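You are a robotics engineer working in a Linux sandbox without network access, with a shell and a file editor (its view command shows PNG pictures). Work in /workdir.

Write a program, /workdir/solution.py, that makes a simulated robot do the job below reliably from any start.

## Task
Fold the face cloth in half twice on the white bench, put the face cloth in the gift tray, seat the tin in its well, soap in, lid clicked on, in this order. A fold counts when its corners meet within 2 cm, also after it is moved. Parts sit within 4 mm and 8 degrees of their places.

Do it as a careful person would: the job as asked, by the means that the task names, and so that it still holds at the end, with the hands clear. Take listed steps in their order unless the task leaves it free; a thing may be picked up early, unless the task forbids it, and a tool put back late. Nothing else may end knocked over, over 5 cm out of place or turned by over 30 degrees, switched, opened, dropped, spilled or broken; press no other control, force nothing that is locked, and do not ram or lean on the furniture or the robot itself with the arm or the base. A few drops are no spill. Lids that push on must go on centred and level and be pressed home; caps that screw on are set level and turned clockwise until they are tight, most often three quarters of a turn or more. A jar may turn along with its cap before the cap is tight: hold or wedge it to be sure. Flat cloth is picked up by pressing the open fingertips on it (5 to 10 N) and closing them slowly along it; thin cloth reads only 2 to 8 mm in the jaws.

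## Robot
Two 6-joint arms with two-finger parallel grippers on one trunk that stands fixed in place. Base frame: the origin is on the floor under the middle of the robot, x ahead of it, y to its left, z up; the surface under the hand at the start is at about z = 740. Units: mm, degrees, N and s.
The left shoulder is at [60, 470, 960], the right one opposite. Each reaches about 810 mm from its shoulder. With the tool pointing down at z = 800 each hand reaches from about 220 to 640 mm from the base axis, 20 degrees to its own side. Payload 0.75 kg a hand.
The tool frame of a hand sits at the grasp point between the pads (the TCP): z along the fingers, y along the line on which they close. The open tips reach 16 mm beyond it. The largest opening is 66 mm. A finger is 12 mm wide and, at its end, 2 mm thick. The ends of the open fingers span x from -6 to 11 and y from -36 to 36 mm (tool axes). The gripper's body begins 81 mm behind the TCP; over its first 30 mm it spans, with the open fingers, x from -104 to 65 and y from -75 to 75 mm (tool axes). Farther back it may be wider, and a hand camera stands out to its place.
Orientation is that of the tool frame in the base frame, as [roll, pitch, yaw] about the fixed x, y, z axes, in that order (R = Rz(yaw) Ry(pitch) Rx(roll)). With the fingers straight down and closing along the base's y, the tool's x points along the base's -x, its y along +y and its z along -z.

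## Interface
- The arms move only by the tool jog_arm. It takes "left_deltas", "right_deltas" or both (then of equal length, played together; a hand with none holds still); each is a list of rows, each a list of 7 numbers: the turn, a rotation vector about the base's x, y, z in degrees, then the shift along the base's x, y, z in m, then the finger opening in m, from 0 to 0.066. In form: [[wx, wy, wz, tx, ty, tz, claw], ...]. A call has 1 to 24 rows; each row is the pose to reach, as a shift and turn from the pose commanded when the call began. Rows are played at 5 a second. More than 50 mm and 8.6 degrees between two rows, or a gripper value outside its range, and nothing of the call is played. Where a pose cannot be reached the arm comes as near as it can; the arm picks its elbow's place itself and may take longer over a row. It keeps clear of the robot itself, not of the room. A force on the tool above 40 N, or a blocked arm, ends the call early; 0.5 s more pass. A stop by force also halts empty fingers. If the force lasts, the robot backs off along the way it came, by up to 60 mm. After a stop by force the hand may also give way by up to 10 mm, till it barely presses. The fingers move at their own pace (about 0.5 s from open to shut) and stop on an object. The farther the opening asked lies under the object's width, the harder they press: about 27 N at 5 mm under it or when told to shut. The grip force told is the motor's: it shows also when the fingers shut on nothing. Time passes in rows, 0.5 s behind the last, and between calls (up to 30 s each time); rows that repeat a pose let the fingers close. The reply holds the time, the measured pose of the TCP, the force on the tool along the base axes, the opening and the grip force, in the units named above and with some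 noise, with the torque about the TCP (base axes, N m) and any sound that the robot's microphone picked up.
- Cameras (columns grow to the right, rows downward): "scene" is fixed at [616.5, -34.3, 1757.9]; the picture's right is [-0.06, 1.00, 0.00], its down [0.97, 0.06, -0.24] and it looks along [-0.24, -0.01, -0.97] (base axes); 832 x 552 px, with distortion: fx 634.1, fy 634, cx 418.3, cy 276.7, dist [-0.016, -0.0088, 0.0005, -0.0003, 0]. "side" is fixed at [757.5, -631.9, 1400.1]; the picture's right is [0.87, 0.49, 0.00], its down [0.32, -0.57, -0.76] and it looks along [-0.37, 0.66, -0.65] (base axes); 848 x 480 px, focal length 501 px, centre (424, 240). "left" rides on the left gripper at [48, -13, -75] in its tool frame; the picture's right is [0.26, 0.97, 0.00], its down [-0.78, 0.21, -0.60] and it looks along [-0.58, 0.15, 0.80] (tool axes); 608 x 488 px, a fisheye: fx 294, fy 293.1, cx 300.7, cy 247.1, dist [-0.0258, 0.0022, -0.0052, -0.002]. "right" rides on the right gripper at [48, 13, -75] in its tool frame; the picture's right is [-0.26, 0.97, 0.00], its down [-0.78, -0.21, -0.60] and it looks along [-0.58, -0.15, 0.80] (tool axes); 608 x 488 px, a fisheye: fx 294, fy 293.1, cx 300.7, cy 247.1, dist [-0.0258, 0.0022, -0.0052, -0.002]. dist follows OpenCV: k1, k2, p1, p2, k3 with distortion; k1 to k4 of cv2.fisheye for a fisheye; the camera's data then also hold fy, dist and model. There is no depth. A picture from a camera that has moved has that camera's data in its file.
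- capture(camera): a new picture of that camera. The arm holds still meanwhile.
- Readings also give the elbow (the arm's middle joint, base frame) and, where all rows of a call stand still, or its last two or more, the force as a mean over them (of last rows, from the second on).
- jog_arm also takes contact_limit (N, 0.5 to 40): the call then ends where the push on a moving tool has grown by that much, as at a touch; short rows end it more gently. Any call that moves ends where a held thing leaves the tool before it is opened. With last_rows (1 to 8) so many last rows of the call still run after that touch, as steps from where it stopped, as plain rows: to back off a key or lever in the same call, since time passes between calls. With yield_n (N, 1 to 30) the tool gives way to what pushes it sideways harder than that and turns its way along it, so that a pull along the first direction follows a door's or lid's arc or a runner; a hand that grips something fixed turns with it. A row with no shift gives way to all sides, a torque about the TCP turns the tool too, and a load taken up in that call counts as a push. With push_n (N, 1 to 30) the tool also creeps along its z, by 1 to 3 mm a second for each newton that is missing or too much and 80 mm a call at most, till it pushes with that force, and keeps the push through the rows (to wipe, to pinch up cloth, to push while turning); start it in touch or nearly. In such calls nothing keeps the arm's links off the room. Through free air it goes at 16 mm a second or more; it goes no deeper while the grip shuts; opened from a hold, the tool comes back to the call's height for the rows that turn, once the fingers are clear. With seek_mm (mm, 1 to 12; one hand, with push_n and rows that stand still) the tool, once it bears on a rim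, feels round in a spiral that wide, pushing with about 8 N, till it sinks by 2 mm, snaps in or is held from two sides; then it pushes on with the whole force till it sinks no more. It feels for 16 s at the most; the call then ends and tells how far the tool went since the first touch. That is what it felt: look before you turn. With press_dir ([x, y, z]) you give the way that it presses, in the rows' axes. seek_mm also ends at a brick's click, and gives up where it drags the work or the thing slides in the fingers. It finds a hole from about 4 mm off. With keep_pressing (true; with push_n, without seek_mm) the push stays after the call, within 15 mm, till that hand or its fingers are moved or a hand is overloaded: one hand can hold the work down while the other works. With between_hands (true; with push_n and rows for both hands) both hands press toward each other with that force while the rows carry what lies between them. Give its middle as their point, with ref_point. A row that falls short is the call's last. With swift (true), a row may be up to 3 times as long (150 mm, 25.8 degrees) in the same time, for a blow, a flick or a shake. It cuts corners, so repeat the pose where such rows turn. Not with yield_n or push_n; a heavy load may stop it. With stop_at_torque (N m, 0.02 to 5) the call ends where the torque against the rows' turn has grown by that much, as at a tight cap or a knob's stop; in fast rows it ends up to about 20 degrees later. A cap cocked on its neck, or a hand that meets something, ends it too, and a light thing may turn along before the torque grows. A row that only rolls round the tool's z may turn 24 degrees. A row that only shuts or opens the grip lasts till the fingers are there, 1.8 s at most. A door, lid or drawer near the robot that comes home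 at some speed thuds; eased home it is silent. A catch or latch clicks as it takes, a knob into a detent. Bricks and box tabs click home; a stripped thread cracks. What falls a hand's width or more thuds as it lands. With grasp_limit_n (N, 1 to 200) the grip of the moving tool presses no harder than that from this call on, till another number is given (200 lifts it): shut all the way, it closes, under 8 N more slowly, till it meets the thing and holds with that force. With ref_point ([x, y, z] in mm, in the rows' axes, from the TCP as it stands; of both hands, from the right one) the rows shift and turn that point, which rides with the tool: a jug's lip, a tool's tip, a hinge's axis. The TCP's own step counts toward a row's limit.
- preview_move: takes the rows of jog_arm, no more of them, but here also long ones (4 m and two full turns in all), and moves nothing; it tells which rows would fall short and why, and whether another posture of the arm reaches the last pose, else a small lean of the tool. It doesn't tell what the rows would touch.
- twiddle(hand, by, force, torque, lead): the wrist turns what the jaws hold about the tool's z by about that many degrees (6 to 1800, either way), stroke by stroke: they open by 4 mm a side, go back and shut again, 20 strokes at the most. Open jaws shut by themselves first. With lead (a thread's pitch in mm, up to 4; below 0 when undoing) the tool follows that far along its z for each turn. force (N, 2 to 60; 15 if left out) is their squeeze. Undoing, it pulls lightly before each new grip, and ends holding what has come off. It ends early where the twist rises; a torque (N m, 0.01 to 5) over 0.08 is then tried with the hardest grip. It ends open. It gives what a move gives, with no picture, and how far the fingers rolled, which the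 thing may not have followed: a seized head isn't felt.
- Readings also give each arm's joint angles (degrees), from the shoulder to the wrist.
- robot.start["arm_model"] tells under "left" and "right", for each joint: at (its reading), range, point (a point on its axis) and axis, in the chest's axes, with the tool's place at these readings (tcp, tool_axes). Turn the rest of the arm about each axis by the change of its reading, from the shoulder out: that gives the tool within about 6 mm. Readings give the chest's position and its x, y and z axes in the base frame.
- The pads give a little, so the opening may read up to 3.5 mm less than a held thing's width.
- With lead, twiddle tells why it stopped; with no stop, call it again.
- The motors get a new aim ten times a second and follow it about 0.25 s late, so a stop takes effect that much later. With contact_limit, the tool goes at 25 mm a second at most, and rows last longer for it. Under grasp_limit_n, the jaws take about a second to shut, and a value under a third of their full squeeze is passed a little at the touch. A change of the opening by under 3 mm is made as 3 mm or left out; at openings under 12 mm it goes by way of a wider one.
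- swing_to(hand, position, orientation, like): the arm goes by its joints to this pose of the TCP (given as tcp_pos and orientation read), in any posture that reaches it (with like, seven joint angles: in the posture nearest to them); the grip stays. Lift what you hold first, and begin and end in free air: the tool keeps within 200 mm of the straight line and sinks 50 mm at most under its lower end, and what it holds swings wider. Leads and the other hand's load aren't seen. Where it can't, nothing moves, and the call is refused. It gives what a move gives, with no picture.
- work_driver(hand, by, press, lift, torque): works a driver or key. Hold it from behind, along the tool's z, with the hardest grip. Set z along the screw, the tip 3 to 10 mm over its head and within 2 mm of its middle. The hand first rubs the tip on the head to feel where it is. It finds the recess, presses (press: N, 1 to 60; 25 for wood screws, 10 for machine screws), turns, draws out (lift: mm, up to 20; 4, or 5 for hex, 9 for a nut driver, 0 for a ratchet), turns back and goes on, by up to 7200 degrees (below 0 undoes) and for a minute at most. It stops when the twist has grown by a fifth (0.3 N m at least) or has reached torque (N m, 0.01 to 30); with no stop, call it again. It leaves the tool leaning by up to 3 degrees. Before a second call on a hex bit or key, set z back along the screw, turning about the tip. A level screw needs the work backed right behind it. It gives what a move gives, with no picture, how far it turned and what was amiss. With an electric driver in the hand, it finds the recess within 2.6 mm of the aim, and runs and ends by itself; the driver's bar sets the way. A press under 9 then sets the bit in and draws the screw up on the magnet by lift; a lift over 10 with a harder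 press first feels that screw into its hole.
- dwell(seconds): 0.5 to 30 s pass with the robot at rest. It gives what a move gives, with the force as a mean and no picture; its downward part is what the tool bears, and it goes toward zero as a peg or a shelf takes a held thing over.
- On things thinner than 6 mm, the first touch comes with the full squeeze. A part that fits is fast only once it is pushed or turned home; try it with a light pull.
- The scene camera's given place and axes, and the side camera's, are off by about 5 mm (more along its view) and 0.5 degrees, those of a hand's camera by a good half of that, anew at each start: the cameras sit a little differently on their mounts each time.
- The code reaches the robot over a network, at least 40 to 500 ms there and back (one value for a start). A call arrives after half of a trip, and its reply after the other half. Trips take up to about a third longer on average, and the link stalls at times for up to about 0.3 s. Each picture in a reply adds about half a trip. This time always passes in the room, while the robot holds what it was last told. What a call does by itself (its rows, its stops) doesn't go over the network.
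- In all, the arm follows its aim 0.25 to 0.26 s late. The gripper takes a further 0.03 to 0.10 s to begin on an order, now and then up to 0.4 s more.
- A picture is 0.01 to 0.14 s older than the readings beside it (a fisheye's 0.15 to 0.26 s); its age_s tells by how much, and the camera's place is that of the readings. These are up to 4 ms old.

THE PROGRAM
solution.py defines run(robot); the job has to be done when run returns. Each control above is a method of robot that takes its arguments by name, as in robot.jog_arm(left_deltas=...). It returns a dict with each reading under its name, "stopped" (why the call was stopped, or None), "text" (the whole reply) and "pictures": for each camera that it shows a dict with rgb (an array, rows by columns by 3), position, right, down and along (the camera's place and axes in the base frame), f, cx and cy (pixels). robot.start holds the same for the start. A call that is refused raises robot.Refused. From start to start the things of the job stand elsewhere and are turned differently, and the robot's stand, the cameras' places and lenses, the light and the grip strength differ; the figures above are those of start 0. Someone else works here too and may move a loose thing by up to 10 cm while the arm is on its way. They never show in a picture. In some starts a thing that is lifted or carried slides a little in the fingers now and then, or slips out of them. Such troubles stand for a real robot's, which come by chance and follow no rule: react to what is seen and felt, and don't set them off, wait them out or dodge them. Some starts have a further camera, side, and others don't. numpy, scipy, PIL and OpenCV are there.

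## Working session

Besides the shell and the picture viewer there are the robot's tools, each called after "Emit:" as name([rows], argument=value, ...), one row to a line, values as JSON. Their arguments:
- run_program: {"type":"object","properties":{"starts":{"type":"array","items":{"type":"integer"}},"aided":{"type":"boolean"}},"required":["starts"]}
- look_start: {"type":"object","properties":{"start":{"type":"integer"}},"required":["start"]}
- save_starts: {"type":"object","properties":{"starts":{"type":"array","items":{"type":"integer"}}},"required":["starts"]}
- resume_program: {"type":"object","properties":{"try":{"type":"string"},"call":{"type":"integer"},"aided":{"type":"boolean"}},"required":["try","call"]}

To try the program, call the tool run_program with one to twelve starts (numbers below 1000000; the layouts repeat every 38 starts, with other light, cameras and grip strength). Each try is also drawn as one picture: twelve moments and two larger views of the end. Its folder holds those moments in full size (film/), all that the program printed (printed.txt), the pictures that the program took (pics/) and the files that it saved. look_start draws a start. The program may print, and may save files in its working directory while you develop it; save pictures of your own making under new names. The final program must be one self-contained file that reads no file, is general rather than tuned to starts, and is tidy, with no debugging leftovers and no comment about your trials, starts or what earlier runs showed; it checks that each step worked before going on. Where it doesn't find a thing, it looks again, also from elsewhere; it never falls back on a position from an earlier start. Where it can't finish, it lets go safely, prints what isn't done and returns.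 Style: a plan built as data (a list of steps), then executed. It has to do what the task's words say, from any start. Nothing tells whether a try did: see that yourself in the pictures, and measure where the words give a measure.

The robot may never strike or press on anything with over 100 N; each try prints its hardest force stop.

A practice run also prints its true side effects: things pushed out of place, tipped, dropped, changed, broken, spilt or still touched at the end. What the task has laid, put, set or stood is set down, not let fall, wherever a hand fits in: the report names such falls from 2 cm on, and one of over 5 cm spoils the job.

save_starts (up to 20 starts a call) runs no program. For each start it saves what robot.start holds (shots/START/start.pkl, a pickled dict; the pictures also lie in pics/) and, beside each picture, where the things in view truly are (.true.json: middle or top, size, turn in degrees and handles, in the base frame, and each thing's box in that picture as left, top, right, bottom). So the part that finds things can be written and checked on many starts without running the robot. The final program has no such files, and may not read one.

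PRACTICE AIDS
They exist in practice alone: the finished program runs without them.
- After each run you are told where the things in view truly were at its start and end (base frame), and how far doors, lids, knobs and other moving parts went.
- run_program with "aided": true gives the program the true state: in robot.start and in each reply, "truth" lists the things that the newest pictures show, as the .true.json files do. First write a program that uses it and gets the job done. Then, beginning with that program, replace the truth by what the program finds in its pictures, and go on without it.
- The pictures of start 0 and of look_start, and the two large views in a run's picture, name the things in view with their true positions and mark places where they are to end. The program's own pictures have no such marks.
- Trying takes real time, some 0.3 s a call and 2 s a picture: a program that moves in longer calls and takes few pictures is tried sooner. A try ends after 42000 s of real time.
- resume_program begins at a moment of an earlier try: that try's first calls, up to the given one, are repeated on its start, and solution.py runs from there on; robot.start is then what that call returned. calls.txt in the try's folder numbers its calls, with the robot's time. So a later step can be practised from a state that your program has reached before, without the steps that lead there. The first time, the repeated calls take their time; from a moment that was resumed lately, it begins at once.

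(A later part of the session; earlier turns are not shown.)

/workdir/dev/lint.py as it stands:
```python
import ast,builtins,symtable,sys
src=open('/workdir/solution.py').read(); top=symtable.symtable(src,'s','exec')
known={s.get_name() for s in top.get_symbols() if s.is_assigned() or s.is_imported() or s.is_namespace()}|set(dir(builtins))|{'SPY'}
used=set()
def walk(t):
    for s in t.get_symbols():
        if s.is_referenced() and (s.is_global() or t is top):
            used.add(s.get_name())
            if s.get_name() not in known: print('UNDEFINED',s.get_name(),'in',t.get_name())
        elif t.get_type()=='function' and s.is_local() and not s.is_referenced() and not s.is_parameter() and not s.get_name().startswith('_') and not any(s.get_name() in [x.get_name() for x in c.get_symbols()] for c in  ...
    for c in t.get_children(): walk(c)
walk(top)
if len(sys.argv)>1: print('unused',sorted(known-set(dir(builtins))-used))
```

```bash
cd /workdir; cat src/d_cloth.py src/e_arm.py src/f_cal.py
```

```text
# ---------------------------------------------------------------- the cloth and the bench

def cloth_mask(view, points):
    """Which of the points the cloth covers in the view."""
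    teal, green = (view.at(image, points) for image in (view.teal, view.green))
    sure = (teal > 0.2) & view.sees(points)
    if sure.sum() < 50:
        return np.zeros_like(sure)
    return ((teal > 0.8 * np.median(teal[sure])) | (green > 0.5 * np.median(green[sure]))) & view.sees(points)


def cloth_outline(view, height=3.0):
    """Points round the largest teal patch, anticlockwise and about 1 mm apart, or None."""
    chart = Chart(BENCH + height, 1.0)
    patch = cv2.morphologyEx(cloth_mask(view, chart.points).astype(np.uint8), cv2.MORPH_OPEN, np.ones((3, 3)))
    contour = max(cv2.findContours(patch, cv2.RETR_EXTERNAL, cv2.CHAIN_APPROX_NONE)[0], key=cv2.contourArea, default=None)
    return chart.world(contour[::-1, 0]) if contour is not None and cv2.contourArea(contour) > 3000 else None


def cloth_end(view, point, outward, lanes):
    """How far beyond the point the cloth ends, on lines that lie these distances to its left. None where that is hidden."""
    along = np.arange(-50.0, 60.0, 0.5)
    points = point + np.cross(UP, outward) * np.asarray(lanes, float)[:, None, None] + outward * along[:, None]
    cloth, bare = cloth_mask(view, points), view.sees(points) & (view.at(view.light, points) > 0.45)
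    last = len(along) - 1 - np.argmax(cloth[:, ::-1], 1)
    ends = [along[k] for lane, k in enumerate(last) if k > 4 and cloth[lane, k - 4] and bare[lane, k + 8:k + 32].any()]
    return float(np.median(ends)) if len(ends) >= 3 else None


def outline_edge(outline, stride=8):
    tangents = unit(np.roll(outline, -4, 0) - np.roll(outline, 4, 0) + 1e-9)
    return Edge(outline[::stride], tangents[::stride], "green", -1)


def area_of(outline):
    return cv2.contourArea(outline[:, :2].astype(np.float32))


def corners_of(outline, azimuth=None):
    """The near left, near right, far right and far left corner of an outline that is about square to the azimuth."""
    if azimuth is None:
        azimuth = (cv2.minAreaRect(outline[:, :2].astype(np.float32))[2] + 45) % 90 - 45
    corners = []
    for diagonal in (135, -135, -45, 45):
        index = np.argmax(outline @ heading(azimuth + diagonal))
        sides = [cv2.fitLine(outline[(index + way * np.arange(8, 40)) % len(outline), :2].astype(np.float32),
                             cv2.DIST_HUBER, 0, 0.01, 0.01).ravel() for way in (-1, 1)]
        normals = np.array([[-side[1], side[0]] for side in sides], float)
        crossing = np.linalg.lstsq(normals, [normal @ side[2:] for normal, side in zip(normals, sides)], rcond=None)[0]
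        sharp = np.linalg.norm(crossing - outline[index, :2]) < 10
        corners.append(level(crossing, outline[index, 2]) if sharp else outline[index])
    return np.array(corners)


def outer_corner(outline, outward):
    """The right-angled corner that just encloses all layers where the outline points that way."""
    axes = turn(UP * (outward - 45))
    tip = outline[np.argmax(outline @ heading(outward))]
    return axes @ (outline[np.linalg.norm(outline - tip, axis=1) < 30] @ axes).max(0)


def bench_edges(view, inside):
    """The x of the bench's near edge and the y of its right edge, given points that lie on the bench."""
    chart = Chart(BENCH, 2.0)
    light, seen = view.at(view.light, chart.points), view.sees(chart.points)
    found = []
    for axis in (0, 1):
        places = chart.points[0, :, 0] if axis == 0 else chart.points[:, 0, 1]
        before, after = (np.roll(light, shift, 1 - axis) for shift in (1, -1))
        rise = np.clip(after - before - 0.02, 0, 0.15) * np.roll(seen, 5, 1 - axis) * (np.roll(light, -4, 1 - axis) > 0.6)
        length = rise.sum(axis) / 0.15 * chart.cell * (places < inside[:, axis].min() - 3) * (places > places[5])
        found.append(places[np.argmax(length)] if length.max() > 100 else inside[:, axis].min())
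    return found


def clutter(view):
    """Points of the bench plane that are covered by something other than the cloth."""
    chart = Chart(BENCH, 3.0)
    light, yellow, teal = (view.at(image, chart.points) for image in (view.light, view.yellow, view.teal))
    near_cloth = cv2.dilate((teal > 0.1).astype(np.uint8), np.ones((7, 7))) > 0
    covered = ((light < 0.58) | (yellow > 0.08)) & ~near_cloth & view.sees(chart.points)
    return chart.points[cv2.morphologyEx(covered.astype(np.uint8), cv2.MORPH_OPEN, np.ones((2, 2))) > 0]


# ---------------------------------------------------------------- the arms

def tool_pose(target, azimuth, lean=0.0, roll=0.0, point=(0, 0, 0)):
    """Puts a point of the tool frame on the target, with the hand facing the azimuth.

    lean swings the fingertips forward about the line on which they close, roll swings them to the left.
    """
    rotation = turn(UP * azimuth) @ turn([roll, 0, 0]) @ turn([0, -lean, 0]) @ np.diag([-1.0, 1.0, -1.0])
    return frame(target - rotation @ np.asarray(point, float), rotation)


def waypoints(start, goals, step, swing):
    """Poses of each hand in equally many even steps from start through the goals."""
    poses = {hand: [] for hand in goals}
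    for ends in zip(*goals.values()):
        ends = dict(zip(goals, ends))
        gaps = {hand: step_between(start[hand], ends[hand]) for hand in goals}
        count = int(max(max(np.linalg.norm(gap[:3]) / step, np.linalg.norm(gap[3:]) / swing) for gap in gaps.values())) + 1
        for hand in goals:
            poses[hand] += [nudged(start[hand], gaps[hand] * (k + 1) / count) for k in range(count)]
        start = ends
    return poses


class Arm:
    """An arm's joints, with what is learnt about where its tool and camera truly are."""

    def __init__(self, hand, start):
        model = start["arm_model"][hand]
        chest = frame(start["chest position"], np.array(start["chest axes"], float).T)
        self.hand = hand
        self.moving = [i for i, axis in enumerate(model["axis"]) if np.any(axis)]
        self.rest = np.array(model["at"], float)[self.moving]
        self.limits = np.array(model["range"], float)[self.moving]
        self.points = place(chest, model["point"])[self.moving]
        self.axes = unit(np.array(model["axis"], float)[self.moving]) @ chest[:3, :3].T
        u, _, v = np.linalg.svd(np.array(model["tool_axes"], float).T)
        self.rest_pose = chest @ frame(model["tcp"], u @ v)
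        self.shoulder = self.points[1]
        self.offsets, self.shift, self.lead = np.zeros(6), np.zeros(3), np.zeros(6)
        self.read(start)
        self.opening = float(np.clip(self.width, 0, OPEN))
        self.stated_mount = self.mount = inverse(self.forward(self.joints)[0]) @ stated_pose(start["pictures"][hand])

    def read(self, reply):
        self.joints = np.array(reply[self.hand + "_joint angles"], float)[self.moving]
        self.width = float(reply[self.hand + "_grip_width"])
        self.force = np.array(reply[self.hand + "_force"], float)
        roll, pitch, yaw = reply[self.hand + "_orientation"]
        stated = frame(reply[self.hand + "_tcp_pos"], turn([0, 0, yaw]) @ turn([0, pitch, 0]) @ turn([roll, 0, 0]))
        self.joints = self.backward(stated, self.joints)

    def forward(self, joints):
        """The tool pose by the arm's model, and its change per degree of each joint."""
        chain, axes, points = np.eye(4), [], []
        for axis, point, angle in zip(self.axes, self.points, joints - self.rest):
            axes.append(chain[:3, :3] @ axis)
            points.append(place(chain, point))
            rotation = turn(axis * angle)
            chain = chain @ frame(point - rotation @ point, rotation)
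        pose = chain @ self.rest_pose
        return pose, np.hstack([np.radians(np.cross(axes, pose[:3, 3] - points)), axes]).T

    def backward(self, pose, joints):
        for _ in range(25):
            reached, slopes = self.forward(joints)
            gap = step_between(reached, pose)
            if np.abs(gap).max() < 0.005:
                break
            joints = joints + np.clip(np.linalg.solve(slopes.T @ slopes + 1e-3 * np.eye(6), slopes.T @ gap), -15, 15)
        return joints

    def true_pose(self, joints):
        return moved(self.forward(joints + self.offsets)[0], self.shift)

    @property
    def pose(self):
        return self.true_pose(self.joints)

    @property
    def tips(self):
        return place(self.pose, FINGERTIPS)

    def reaches(self, pose, spare=0.0):
        return np.linalg.norm(place(pose, WRIST) - self.shoulder) <= REACH - spare

    def toward(self, point):
        return azimuth_of(point - self.shoulder)

    def least_lean(self, poses_at, least=0, most=45):
        """The smallest lean at which all the poses that poses_at(lean) lists are within reach."""
        for lean in range(least, most + 1):
            if all(self.reaches(pose) for pose in poses_at(lean)):
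                return lean
        raise Trouble("out of the %s hand's reach" % self.hand)

    def margin(self, goals):
        """By how many degrees the joints stay clear of their stops, and the wrist of being straight, on the way."""
        if not all(self.reaches(pose) for pose in goals):
            return -90.0
        joints = np.array([entry[1] for entry in self.commands(waypoints({0: self.pose}, {0: goals}, 60, 12)[0])])
        stops = np.minimum(joints - self.limits[:, 0], self.limits[:, 1] - joints).min()
        return min(2 * stops - 16, np.abs(joints[:, 4]).min() - 12)

    def commands(self, poses):
        """For each true pose: the command that leads every joint by its play, the joints and that lead."""
        joints, lead, plan = self.joints, self.lead, []
        for pose in poses:
            goal = self.backward(moved(pose, -self.shift), joints + self.offsets) - self.offsets
            joints, lead = goal, np.clip(lead + 12 * (goal - joints), -PLAY, PLAY)
            plan.append((self.forward(joints + lead)[0], joints, lead))
        return plan


class Rig:
    """The robot, moved and seen through in the true world frame."""

    def __init__(self, robot):
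        self.robot = robot
        self.arms = {hand: Arm(hand, robot.start) for hand in HANDS}
        self.left, self.right = self.arms["left"], self.arms["right"]
        self.sounds = ""
        self.fixed = {name: stated_pose(picture) for name, picture in robot.start["pictures"].items() if name not in HANDS}

    def jog(self, rows, **options):
        try:
            reply = self.robot.jog_arm(**{hand + "_deltas": rows[hand] for hand in rows}, **options)
        except self.robot.Refused as refusal:
            raise Trouble("move refused: %s" % refusal)
        for arm in self.arms.values():
            arm.read(reply)
        for hand in rows:
            self.arms[hand].opening = rows[hand][-1][6] * 1000
        self.sounds += str(reply.get("heard") or "")
        return reply

    def follow(self, goals, step=34.0, opening=None, hold=0, **options):
        """Takes the hands through their lists of poses. Only a move with a contact limit may end early."""
        poses = waypoints({hand: self.arms[hand].pose for hand in goals}, goals, step, 6.5)
        count = len(next(iter(poses.values())))
        plans = {hand: self.arms[hand].commands(poses[hand]) for hand in goals}
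        before = {hand: self.arms[hand].forward(self.arms[hand].joints + self.arms[hand].lead)[0] for hand in goals}
        commands = waypoints(before, {hand: [entry[0] for entry in plans[hand]] for hand in goals}, 49.0, 8.4)
        for hand in goals:
            commands[hand] += commands[hand][-1:] * hold
        total = len(next(iter(commands.values())))
        for first in range(0, total, 24):
            rows = {}
            for hand in goals:
                claw = (self.arms[hand].opening if opening is None else opening) / 1000
                steps = [step_between(before[hand], pose) for pose in commands[hand][first:first + 24]]
                rows[hand] = [[*map(float, gap[3:]), *map(float, gap[:3] / 1000), float(claw)] for gap in steps]
                before[hand] = commands[hand][first:first + 24][-1]
            reply = self.jog(rows, **options)
            if reply["stopped"]:
                break
        for hand in goals:
            _, joints, lead = plans[hand][count - 1]
            arm = self.arms[hand]
            arm.lead = np.clip(lead + (0 if reply["stopped"] else joints - arm.joints), -PLAY, PLAY)
        if reply["stopped"] and "contact_limit" not in options:
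            raise Trouble("move stopped: %s" % reply["stopped"])
        return reply

    def go(self, goals, within=3.0, tries=5, **options):
        """Follows the poses, then corrects until the hands are that close to the last ones."""
        self.follow(goals, **options)
        for _ in range(tries):
            off = {hand: poses[-1:] for hand, poses in goals.items() if self.distance(hand, poses[-1]) > within}
            if not off:
                return
            self.follow(off, hold=1)

    def settle(self, hand, pose, within=1.0, tries=4):
        """Comes down onto the pose with every joint running the same way each time, so that its play does not matter."""
        arm = self.arms[hand]
        above, goal = (entry[1] for entry in arm.commands([moved(pose, UP * 12), pose]))
        way = np.where(goal > above - 0.05, 1, -1)
        run_up = way * np.maximum(np.abs(goal - above), 2.8 * PLAY + 0.5)
        for _ in range(tries):
            self.follow({hand: [arm.true_pose(goal - run_up * share) for share in (1, 1, 0.7, 0.45, 0.25, 0.1, 0)]}, hold=2)
            arm.lead = way * PLAY
            miss = arm.tips - place(pose, FINGERTIPS)
            if np.linalg.norm(miss * [1, 1, 0.6]) < within:
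                break

    def distance(self, hand, pose):
        gap = step_between(self.arms[hand].pose, pose)
        return max(np.linalg.norm(gap[:3]), np.linalg.norm(gap[3:]))

    def grip(self, hands, opening, rows=2, **options):
        return self.jog({hand: [[0.0] * 6 + [opening / 1000]] * rows for hand in hands}, **options)

    def look(self, camera, mask=True):
        picture = self.robot.capture(camera=camera)["pictures"][camera]
        if camera not in HANDS:
            return View(picture, self.fixed[camera])
        arm = self.arms[camera]
        arm.joints = arm.backward(stated_pose(picture) @ inverse(arm.stated_mount), arm.joints)
        view = View(picture, arm.pose @ arm.mount)
        for body in finger_bodies(arm.width) if mask else ():
            view.hide(place(arm.pose, body))
        return view


# ---------------------------------------------------------------- getting ready

class Job:
    """The robot and what is known about the work so far."""

    def __init__(self, robot):
        self.rig = Rig(robot)
        self.tray = self.scene = self.near_edge = None
        self.way_back = {}    # for each hand that holds something: the poses above and at a place to put it down
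        self.let_go_at = {}   # for each part that was taken to the well: where its top was left

    def let_go_safely(self):
        """Sets down what the hands hold, opens them and takes them away."""
        rig, way_back, self.way_back = self.rig, self.way_back, {}
        goals = {hand: [tilted_into_reach(rig.arms[hand], moved(rig.arms[hand].pose, UP * max(0, above[2, 3] - rig.arms[hand].pose[2, 3]))),
                        above, down] for hand, (above, down) in way_back.items()}
        with suppress(Trouble):
            if any(rig.arms[hand].width > 2 for hand in goals):
                rig.follow(goals, step=16, hold=2)
        for hand, arm in rig.arms.items():
            with suppress(Trouble):
                rig.grip([hand], min(arm.width + 24, OPEN), 3)
                self.park([hand])

    def park(self, hands=HANDS):
        """Lifts the hands and takes them out to their own sides, clear of the work and of the cameras' view."""
        goals = {}
        for hand in hands:
            arm = self.rig.arms[hand]
            rest = tool_pose(level(arm.shoulder + [280, SIDE[hand] * 10, 0], BENCH + 230), 0)
            lifted = moved(arm.pose, UP * max(0, BENCH + 130 - arm.pose[2, 3]))
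            while not arm.reaches(lifted):
                lifted = moved(lifted, -5 * heading(arm.toward(lifted[:3, 3])))
            if self.rig.distance(hand, rest) > 25:
                goals[hand] = [lifted, rest]
        if goals:
            self.rig.follow(goals, step=44, hold=1)

    def aim(self, hand, target, distance, swing=0.0, lean=10):
        """A pose within reach whose camera has the target in the free part of its picture."""
        arm = self.rig.arms[hand]
        for extra in range(0, 300, 20):
            for angle in range(lean, 51, 2):
                pose = tool_pose(target, arm.toward(target) + swing, angle,
                                 point=(30 - 0.22 * (distance + extra + 75), 0, distance + extra))
                if arm.reaches(pose, 8):
                    return pose
        raise Trouble("no view within reach")

    def survey_cloth(self, height=3.0):
        self.park()
        self.scene = self.rig.look("scene")
        outline = cloth_outline(self.scene, height)
        if outline is None:
            raise Trouble("the cloth was not found")
        return outline


def update_tray(job, scene):
    fit = find_tray(scene, [15, 15, 0.5, 0.1, 0.1, 5], azimuth_of(job.tray[:3, 0]))
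    if fit:
        job.tray = frame(level(fit.pose[:3, 3], BENCH), turn(UP * azimuth_of(fit.pose[:3, 0])))


def sight(job, hand, target, locate):
    """Views a landmark from three sides. Returns the joints and its pose in the camera's frame for each.

    The fingers in these pictures show how the camera sits on the hand.
    """
    rig, arm = job.rig, job.rig.arms[hand]
    views = []
    for swing, lean, distance in ((0, 20, 200), (25, 30, 230), (-25, 14, 220)):
        rig.follow({hand: [job.aim(hand, target, distance, swing, lean)]}, step=44, opening=OPEN, hold=2)
        views.append((rig.look(hand, mask=False), arm.joints))
    job.park([hand])
    fingers = fit_shape([view.posed(arm.stated_mount) for view, _ in views], finger_edges, np.eye(4),
                        [2.5] * 3 + [0.2] * 3, (28, 20, 12, 8, 5, 3, 2), arm.stated_mount[:3, 3])
    if fingers.support < 0.6:
        raise Trouble("the %s fingers were not recognised" % hand)
    arm.mount = inverse(fingers.pose) @ arm.stated_mount
    sightings = []
    for view, joints in views:
        view.pose = arm.true_pose(joints) @ arm.mount
        for body in finger_bodies(OPEN):
            view.hide(place(arm.true_pose(joints), body))
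        fit = locate(view)
        if fit and fit.support > 0.55 and fit.seen > 0.4:
            sightings.append((joints, inverse(view.pose) @ fit.pose))
    if len(sightings) < 2:
        raise Trouble("the %s hand did not see its landmark" % hand)
    return sightings


def adjust(arm, sightings, landmark, freedom):
    """Learns the arm's errors from sightings of a landmark on the bench, and returns where that truly lies."""
    mount = arm.mount

    def located(x):
        return nudged(landmark, np.array([x[0], x[1], 0, 0, 0, x[2]]))

    def misfit(x):
        arm.offsets, arm.shift, arm.mount = x[3:9], x[9:12], nudged(mount, x[12:])
        gaps = [step_between(arm.true_pose(joints) @ arm.mount @ seen, located(x)) for joints, seen in sightings]
        return (np.array(gaps) / [0.7, 0.7, 0.7, 0.2, 0.2, 0.2]).ravel()

    spread = freedom + [0.5, 0.4, 0.4, 2, 2, 2] + [3] * 3 + [0.4] * 3 + [0.2] * 3
    x = np.zeros(len(spread))
    for scale in (100, 10, 2):
        x = solve(misfit, x, spread, scale, rounds=3)
    if np.abs(misfit(x)).max() > 8:
        arm.offsets, arm.shift = np.zeros(6), np.zeros(3)
        raise Trouble("the %s hand's views do not agree" % arm.hand)
    return located(x)


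def calibrate_left(job):
    """Learns how the left arm and the scene camera are off, with the tray as their common landmark."""
    rig = job.rig
    job.park()
    rough = find_tray(rig.look("scene"), [15, 15, 8, 0.5, 0.5, 5])
    if not rough:
        raise Trouble("the tray was not found")
    yaw = azimuth_of(rough.pose[:3, 0])
    guess = frame(level(rough.pose[:3, 3], BENCH), turn(UP * yaw))
    sightings = sight(job, "left", guess[:3, 3], lambda view: find_tray(view, [20, 20, 15, 3, 3, 5], yaw))
    job.tray = adjust(rig.left, sightings, guess, [8, 8, 1])
    scene = rig.look("scene")
    fit = fit_tray([scene], job.tray, [5, 5, 8, 0.5, 0.5, 0.5], scene.pose[:3, 3])
    if fit.support < 0.55:
        raise Trouble("the tray has moved")
    rig.fixed["scene"] = job.tray @ inverse(fit.pose) @ scene.pose


def calibrate_right(job):
    """Learns how the right arm is off, with the cloth as the landmark."""
    outline = job.survey_cloth()
    job.near_edge = bench_edges(job.scene, outline)[0]
    landmark = frame(outline.mean(0))
    edges = [outline_edge(outline - outline.mean(0))]
    sightings = sight(job, "right", landmark[:3, 3], lambda view: fit_shape(
        [view], lambda _eye: edges, landmark, [20, 20, 15, 3, 3, 5], (45, 30, 15, 8, 4, 3, 2)))
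    adjust(job.rig.right, sightings, landmark, [1, 1, 0.2])
```

```bash
cd /workdir; cat src/g_fold.py; cat dev/hooks.py dev/x11.py dev/build.sh
```

```text
# ---------------------------------------------------------------- folding

P = dict(op1=40, out1=7, roll1=3, back1=35, low1=14, rel1=26, sweep1=5, side1=9, wide1=10, op2=50, out2=8, roll2=6, gx2=71, back2=40, shift2=-4, low2=22, rel2=30, sweep2=5,
         phi=0, d3=28, z3=-2, skew3=0, lean3=0, rel3=1)
CLOTH, LAYER = 302.0, 4.5
ARC = ((136, 94), (96, 87), (60, 68), (32, 41), (12, 16), (0, 0))   # how far short of its goal and above it a hem travels
LAYING = ((105, 240), (105, 195), (98, 140), (65, 92), (28, 50), (8, 20))   # the same for the folded cloth's corner


def edge_point(outline, point, outward):
    """Where the outline ends in that direction, on the line through the point."""
    band = outline[np.abs((outline - point) @ np.cross(UP, outward)) < 6]
    return level(point + outward * np.max((band - point) @ outward), BENCH) if len(band) else level(point, BENCH)


def reaching(arm, point, azimuth, least=0, roll=0.0):
    """The most upright pose within reach that has the fingertips on the point."""
    def pose(lean):
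        return tool_pose(point, azimuth, lean, roll, FINGERTIPS)
    return pose(arm.least_lean(lambda lean: [pose(lean)], least))


def tilted_into_reach(arm, pose):
    """The pose tilted about its fingertips toward the shoulder, as far as the arm's length demands."""
    tips = place(pose, FINGERTIPS)
    axis = heading(arm.toward(tips) - 90)

    def tilted(angle):
        return nudged(pose, np.r_[0, 0, 0, axis * angle], tips)
    return tilted(arm.least_lean(lambda angle: [tilted(angle)]))


def folding_site(scene, outline):
    """The frame of the cloth's far left corner for folding: close to the left shoulder and clear of the other things."""
    near_edge, right_edge = bench_edges(scene, outline)
    things = clutter(scene)
    things = things[(things[:, 0] > near_edge + 20) & (things[:, 1] > outline[:, 1].mean())]
    for y in np.arange(max(70, right_edge + 322), right_edge + 305, -4):
        site = frame((max(near_edge + 166, 425), y, BENCH), turn(UP * P["phi"]))
        if np.sum(np.all(place(inverse(site), things)[:, :2] < (45, 16), 1)) < 4:
            break
    return site


def pinch(job, grips, opening, layers, push=6):
    """Lowers the open fingers onto the cloth, presses and closes them along it."""
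    rig = job.rig
    rig.go({hand: [moved(pose, UP * (LAYER * layers + 16))]
            for hand, pose in grips.items()}, within=2, opening=opening, hold=1)
    for hand, pose in grips.items():
        arm, press = rig.arms[hand], dict(push_n=push, press_dir=[0, 0, -1])
        rig.follow({hand: [moved(arm.pose, UP * (pose[2, 3] + layers - arm.pose[2, 3]))]}, step=6)
        for _ in range(4):
            height = arm.pose[2, 3]
            rig.grip([hand], opening, 3, **press)
            if height - arm.pose[2, 3] < 2 and arm.force[2] > push - 1:
                break
        rig.jog({hand: [[0.0] * 6 + [share * opening / 1000] for share in (1, 0.8, 0.6, 0.4, 0)]}, grasp_limit_n=200, **press)


def lies_as(outline, length, breadth):
    """Whether the outline is about that of a rectangle of this size."""
    sides = sorted(cv2.minAreaRect(outline[:, :2].astype(np.float32))[1], reverse=True)
    note("size", sides, area_of(outline) / (length * breadth))
    return np.all(np.abs(np.subtract(sides, (length, breadth)) - 5) < 28) and area_of(outline) > 0.8 * length * breadth


def cloth_is_halved(job):
    return lies_as(job.survey_cloth(6.0), CLOTH, CLOTH / 2)


def cloth_is_quartered(job):
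    return lies_as(job.survey_cloth(10.0), CLOTH / 2, CLOTH / 2)


def cloth_is_in_tray(job):
    outline = job.survey_cloth(15.0)
    update_tray(job, job.scene)
    inside = np.abs(place(inverse(job.tray), outline)[:, :2] - (COMPARTMENT_X, 0)) < (DIVIDER_X - COMPARTMENT_X + 3, TRAY_HALF[1] - 3)
    return inside.all() and lies_as(outline, CLOTH / 2, CLOTH / 2)


def fold_away(job):
    """The first fold: both hands take the near corners, draw the cloth within reach and lay them on the far ones."""
    rig = job.rig
    outline = job.survey_cloth()
    corners = corners_of(outline)
    site = folding_site(job.scene, outline)
    across = unit(corners[0] - corners[1])
    azimuth = azimuth_of(across) - 90
    ahead, grips = heading(azimuth), {}
    for hand, corner in zip(HANDS, corners):
        point = edge_point(outline, corner - SIDE[hand] * across * 20, -ahead) + ahead * (P["op1"] / 2 - P["out1"])
        grips[hand] = reaching(rig.arms[hand], point, azimuth - 90 * SIDE[hand], 10, SIDE[hand] * P["roll1"])
    rig.follow({hand: [moved(grips[hand], UP * 110)] for hand in HANDS}, opening=P["op1"])
    pinch(job, grips, P["op1"], 1)
    span = (rig.left.tips - rig.right.tips) @ across + P["wide1"]
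    offset = ((rig.left.tips + rig.right.tips) / 2 - corners[:2].mean(0)) @ across + P["side1"]
    rig.follow({hand: [moved(grips[hand], UP * 45)] for hand in HANDS}, step=15)
    probe(job, "lift1")

    def hem(middle, azimuth):
        return {hand: reaching(rig.arms[hand], middle + SIDE[hand] * heading(azimuth + 90) * span / 2,
                               azimuth - 90 * SIDE[hand], 10) for hand in HANDS}

    def both(stations):
        return {hand: [station[hand] for station in stations] for hand in HANDS}

    drawn = place(site, (-204, -CLOTH / 2, 125))
    rig.follow(both([hem(level(drawn + [35, 0, 0], BENCH + 30), P["phi"] / 2), hem(drawn, P["phi"])]), step=20, hold=1)
    far = corners_of(cloth_outline(rig.look("scene")), P["phi"])[2:]
    azimuth = azimuth_of(far[1] - far[0]) - 90
    ahead = heading(azimuth)
    goal = level(far.mean(0), BENCH + P["low1"]) - ahead * P["back1"] + heading(azimuth + 90) * offset
    probe(job, "drag", (far, site))
    arc = [hem(goal - ahead * back + UP * height, azimuth) for back, height in ARC]
    extra = {hand: np.interp(rig.arms[hand].width, [2.65, 2.95], [15, 0]) for hand in HANDS}
    rig.go({hand: [moved(station[hand], ahead * extra[hand]) for station in arc] for hand in HANDS}, within=3, step=20, hold=1)
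    slid = dict.fromkeys(HANDS, 0.0)
    for _ in range(4):
        ends = {hand: cloth_end(rig.look(hand), corner, ahead, -SIDE[hand] * np.arange(4, 30, 2)) or 0.0
                for hand, corner in zip(HANDS, far[::-1])}
        note("ends", ends, extra)
        if max(ends[hand] - slid[hand] for hand in HANDS) < 4:
            break
        slid = {hand: max(ends[hand], slid[hand]) for hand in HANDS}
        rig.go({hand: [moved(station[hand], ahead * (slid[hand] + extra[hand])) for station in arc[-2:]] for hand in HANDS},
               within=3, step=15, hold=1)
    probe(job, "down1", slid)
    rig.grip(HANDS, P["rel1"])
    rig.follow({hand: [moved(arc[-1][hand], ahead * (slid[hand] + extra[hand] + P["sweep1"]) + UP * 25), arc[-4][hand]]
                for hand in HANDS}, step=20)


def fold_across(job):
    """The second fold: the right hand takes the middle of the right edge and lays it on the left one."""
    rig, arm = job.rig, job.rig.right
    outline = job.survey_cloth(6.0)
    corners = corners_of(outline)
    probe(job, "fold1", corners)
    across = unit(corners[3] - corners[2])
    azimuth = azimuth_of(across) - 90
    ahead = heading(azimuth)
    point = edge_point(outline, corners[2] - ahead * P["gx2"], -across) + across * (P["op2"] / 2 - P["out2"])
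    grip = reaching(arm, point, azimuth, 0, P["roll2"])
    rig.follow({"right": [moved(grip, UP * 90)], "left": [job.aim("left", corners[3] - across * 10, 220, -15, 25)]}, opening=P["op2"])
    pinch(job, {"right": grip}, P["op2"], 2, 7)
    offset = ahead * ((arm.tips - corners[2]) @ ahead + P["shift2"]) - across * P["back2"] + UP * P["low2"]
    rig.follow({"right": [moved(grip, UP * 35 + across * 20)]}, step=15)
    probe(job, "lift2")
    corner, stations = level(corners[3], BENCH), ((205, 55), (175, 78)) + ARC[:-2]
    rig.follow({"right": [reaching(arm, corner + offset - across * back + UP * height, azimuth) for back, height in stations]},
               step=20, hold=1)
    stations = ARC[-2:]
    for _ in range(3):
        view = rig.look("left")
        left = cloth_end(view, corner + UP * 3, across, np.arange(8, 30, 2)) or 0.0
        far = cloth_end(view, corner + UP * 6 + across * left, ahead, -np.arange(6, 22, 2)) or 0.0
        corner = corner + across * left + ahead * far
        gap = corner + offset - arm.tips
        probe(job, "aim2", (corner, gap))
        if gap @ across < 4.5 and gap[2] > -15:
            break
        rig.follow({"right": [reaching(arm, corner + offset - across * back + UP * height, azimuth) for back, height in stations]},
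                   step=15, hold=1)
        stations = ((0, 0),)
    probe(job, "down2")
    rig.grip(["right"], P["rel2"])
    rig.follow({"right": [reaching(arm, corner + offset + across * P["sweep2"] + UP * 25, azimuth),
                          reaching(arm, corner + offset + UP * 90 - across * 40, azimuth)]}, step=20)


def straddle(arm, corner, inward):
    """The pose whose open fingertips stand on the bench on either side of a corner, facing about that way."""
    choices = [(skew, lean, roll) for skew in (0, 5, 10, 15, 20) for lean in range(0, 33, 2) for roll in (0, -1.5, -3)
               if skew >= P["skew3"] and lean >= P["lean3"]]
    for skew, lean, roll in sorted(choices, key=lambda each: 2 * each[0] + each[1] - 3 * each[2]):
        point = level(corner + heading(inward - skew) * (P["d3"] + 0.15 * lean), corner[2])
        pose = tool_pose(point, inward + skew, lean, -roll, FINGERTIPS)
        if arm.reaches(pose, -8):
            note("straddle", skew, lean, roll)
            P["chosen"] = (skew, lean, roll)
            return pose
    raise Trouble("the cloth's open corner is out of reach")


def carry_cloth(job, again=False):
    """The left hand squeezes all four layers at the open corner and lays the cloth into the tray's compartment."""
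    rig, arm = job.rig, job.rig.left
    floor = BENCH + again * TRAY_FLOOR
    outline = job.survey_cloth(10.0 + again * TRAY_FLOOR)
    update_tray(job, job.scene)
    corners = corners_of(outline, azimuth_of(job.tray[:3, 0]) + 180 if again else P["phi"])
    probe(job, "fold2", corners)
    inward = azimuth_of(corners[1] - corners[3])
    corner = level(outer_corner(outline, inward + 180), floor)
    grip = straddle(arm, corner, inward)
    rig.follow({"left": [tilted_into_reach(arm, moved(grip, UP * 110)), moved(grip, UP * 55)]}, step=40, opening=OPEN)
    for _ in range(3):
        rig.settle("left", moved(grip, UP * 34), within=1.5, tries=3)
        outline = cloth_outline(rig.look("left"), floor - BENCH + 12)
        if outline is None:
            raise Trouble("the cloth has moved")
        corner, before = level(outer_corner(outline, inward + 180), floor), corner
        probe(job, "hover3", (corner, before))
        if np.linalg.norm(corner - before) > 25:
            raise Trouble("the cloth has moved")
        grip = straddle(arm, corner, inward)
        if np.linalg.norm(corner - before) < 4:
            break
    rig.follow({"left": [moved(grip, UP * P["z3"])]}, step=5, hold=2)
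    probe(job, "touch3", inward + 180)
    rig.jog({"left": [[0.0] * 6 + [opening / 1000] for opening in (60, 54, 48, 42, 36, 30, 24, 12, 0)]}, grasp_limit_n=200)
    probe(job, "pinch3")
    rig.follow({"left": [tilted_into_reach(arm, moved(grip, heading(inward) * back + UP * height))
                         for back, height in ((10, 50), (35, 130), (45, 245))]}, step=15)
    yaw = azimuth_of(job.tray[:3, 0]) + 45
    goal = frame(place(job.tray, (COMPARTMENT_X, 0, TRAY_FLOOR)) - heading(yaw) * 103, turn(UP * (yaw - inward))) @ frame(-corner) @ grip
    path = [tilted_into_reach(arm, moved(goal, heading(yaw) * back + UP * height)) for back, height in LAYING]
    rig.follow({"left": path[:1]}, step=22, hold=2)
    probe(job, "over3")
    rig.follow({"left": path[1:] + [moved(goal, UP * P["rel3"])]}, step=15, hold=2)
    probe(job, "down3", yaw + 180)
    rig.jog({"left": [[0.0] * 6 + [opening / 1000] for opening in (15, 24, 32, 41, 49, 58, OPEN, OPEN)]})
    rig.follow({"left": [moved(arm.pose, UP * 30), tilted_into_reach(arm, moved(arm.pose, UP * 100))]}, step=15)
    probe(job, "carried", yaw + 180)


# ---- dev hooks
import pickle, builtins, sys, traceback, time as _time
np.set_printoptions(precision=1, suppress=True, linewidth=200)
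_OUT = open('out.txt', 'w')
def note(*a): builtins.print(*a, file=_OUT, flush=True)
class Spy:
    def __init__(s, robot):
        s.robot, s.start, s.Refused, s.log, s.truth, s.time = robot, robot.start, robot.Refused, [], {}, 0
        s.take(robot.start)
    def take(s, r):
        tr = r.get('truth')
        if isinstance(tr, dict): tr = tr['things']
        for t in tr or []:
            if 'centre' in t or t['name'] == 'white bench': s.truth[t['name']] = t
        s.time = r.get('time', s.time)
    def __getattr__(s, name):
        def call(**k):
            r = getattr(s.robot, name)(**k); s.take(r)
            s.log.append((name, k, r))
            if name == 'capture': note(len(s.log), 'capture', k['camera'])
            else:
                hs = [h for h in HANDS if h + '_deltas' in k]
                note(len(s.log), name, 't', r.get('time'), {a: b for a, b in k.items() if 'deltas' not in a} or '',
                     *['%s n%d %s F%s w%s' % (h[0], len(k[h + '_deltas']), np.array(r[h + '_tcp_pos']), np.array(r[h + '_force']), r[h + '_grip_width']) for h in hs], r['stopped'] or '')
            return r
        return call
LAYOUTS={(528, -172): 0, (504, -229): 1, (535, -55): 2, (547, -192): 3, (502, -126): 4, (569, -114): 5, (519, -187): 6, (561, -174): 7, (515, -216): 8, (456, -69): 9, (541, -204): 10, (516, -167): 11, (496, -126): 12, (450, -85): 13, (570, -78): 14, (480, -226): 15, (510, -221): 16, (486, -248): 17, (524, -122): 18, (516, -221): 19, (559, -143): 20, (504, -21): 21, (517, -96): 22, (467, -146): 23, (525, -134): 24, (550, -177): 25, (521, -64): 26, (471, -132): 27, (498, -128): 28, (501, -223): 29, (464, -2): 30, (434, -138): 31, (486, -108): 32, (501, -93): 33, (495, -196): 34, (539, -171): 35, (533, -148): 36, (532, -252): 37}
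def layout():
    c=[t for t in (SPY.start['truth']['things'] if isinstance(SPY.start['truth'],dict) else SPY.start['truth']) if t['name']=='face cloth'][0]['centre']
    return LAYOUTS[min(LAYOUTS,key=lambda k:abs(k[0]-c[0])+abs(k[1]-c[1]))]
def run(robot):
    global SPY
    SPY = Spy(robot); job = Job(SPY); SPY.job = job; SPY.extra = {}
    try: experiment(job)
    except Exception: builtins.print(traceback.format_exc().split('\n')[-2][-200:]); note(traceback.format_exc())
    finally:
        for e in SPY.log:
            for p in e[2].get('pictures', {}).values(): p.pop('rgb', None)
        cal = {h: (a.offsets, a.shift, a.mount) for h, a in job.rig.arms.items()}
        st = {**SPY.start, "pictures": {c: {k: v for k, v in p.items() if k != "rgb"} for c, p in SPY.start["pictures"].items()}}
        pickle.dump(dict(start=st, log=SPY.log, cal=cal, fixed=job.rig.fixed, tray=job.tray, extra=SPY.extra), open('log.pkl', 'wb'))
def prepare(job):
    calibrate_left(job); t=SPY.truth['gift tray']; SPY.W=job.tray@inverse(frame(level(t['centre'],740),turn(UP*t['yaw']))); SPY.W=frame(job.tray[:3,3]-level(t['centre'],740))
    calibrate_right(job); tcorners(); note('cal',job.rig.right.offsets,job.rig.right.shift,SPY.W[:3,3])
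ORDER=[]
def tcorners():
    c=np.array(SPY.truth['face cloth']['own_corners'],float)
    if not ORDER:
        a=np.degrees(np.arctan2(*(c-c.mean(0))[:,[1,0]].T)); ORDER.extend(int(np.argmin(np.abs(wrapped(a-t)))) for t in (135,-135,-45,45))
    return place(SPY.W,c[ORDER])
def I(a): return ' '.join('%d'%round(x) for x in np.ravel(a))
NAMES={'tin':'soap tin','soap':'round soap','lid':'soap tin lid'}
LOOKS={}
def probe(job,tag,data=None):
    rig=job.rig
    if tag in('spot','hover','gripped','held','well','opened','seated'):
        arm=rig.left; SPY.extra.setdefault('parts',[]).append((tag,len(SPY.log),arm.pose,arm.width,[tuple(d) if isinstance(d,Fit) else d for d in data],dict(SPY.truth)))
        if tag=='well' or NAMES[data[0]] not in SPY.truth: return
        t=SPY.truth['gift tray']; T=SPY.W@frame(level(t['centre'],740),turn(UP*t['yaw']))
        name,f=data[:2]; t=SPY.truth[NAMES[name]]; h={'tin':28,'soap':24,'lid':13}[name]; c=place(SPY.W,t['centre'])
        note('##',tag,name,'true',c,'tilt',t['tilt'],'in tray',place(inverse(T),c+UP*h/2),'tips-top',arm.tips-c-UP*h/2,
             *(['fit-true',place(f.pose,(0,0,-h/2))-c,'tilt %.1f sup %.2f seen %.2f'%(tilt_of(f.pose),f.support,f.seen)] if f else ['nofit'])); return
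    for c in LOOKS.get(tag,[]): rig.look(c)
    c=tcorners(); tips={h:a.tips for h,a in rig.arms.items()}
    SPY.extra.setdefault('probe',[]).append((tag,len(SPY.log),c,tips,{h:a.width for h,a in rig.arms.items()},data,SPY.truth['face cloth']['top_z'],dict(P)))
    note('##',tag,c.round().tolist(),tips,data)
    if tag in('fold2','carried','end'): print(tag[0]+'%d'%np.linalg.norm(c[:,None,:2]-c[:,:2],axis=2).max(),end=' ')
LOOKS.update(touch3=['left'],pinch3=['left'],over3=['scene','left'],down3=['left'],carried=['left'])
FIRST={0:{},2:dict(skew3=10),9:dict(lean3=20),5:{},37:{},17:{},1:{},7:{},8:{},14:{},21:dict(z3=-5),31:dict(d3=24)}
AGAIN=[dict(skew3=15,lean3=24),dict(d3=23),dict(skew3=20),dict(lean3=30)]
def experiment(job):
    n=layout(); base=dict(P); P.update(FIRST[n],variant=0); prepare(job)
    for step in PLAN[2:]:
        if not carry_out(job,step): print('FAILED',step.name); job.let_go_safely()
    v=list(FIRST).index(n)%4; P.update(base); P.update(AGAIN[v],variant=1+v); carry_cloth(job,True)
    job.park(); job.rig.look('scene')
#!/bin/bash
# build.sh [experiment]  -> solution.py
cd /workdir
if [ -n "$1" ]; then cat src/[a-y]_*.py dev/hooks.py dev/$1.py > solution.py; else cat src/[a-z]_*.py > solution.py; fi
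python3 -m py_compile solution.py && python3 dev/lint.py && wc -l solution.py
```

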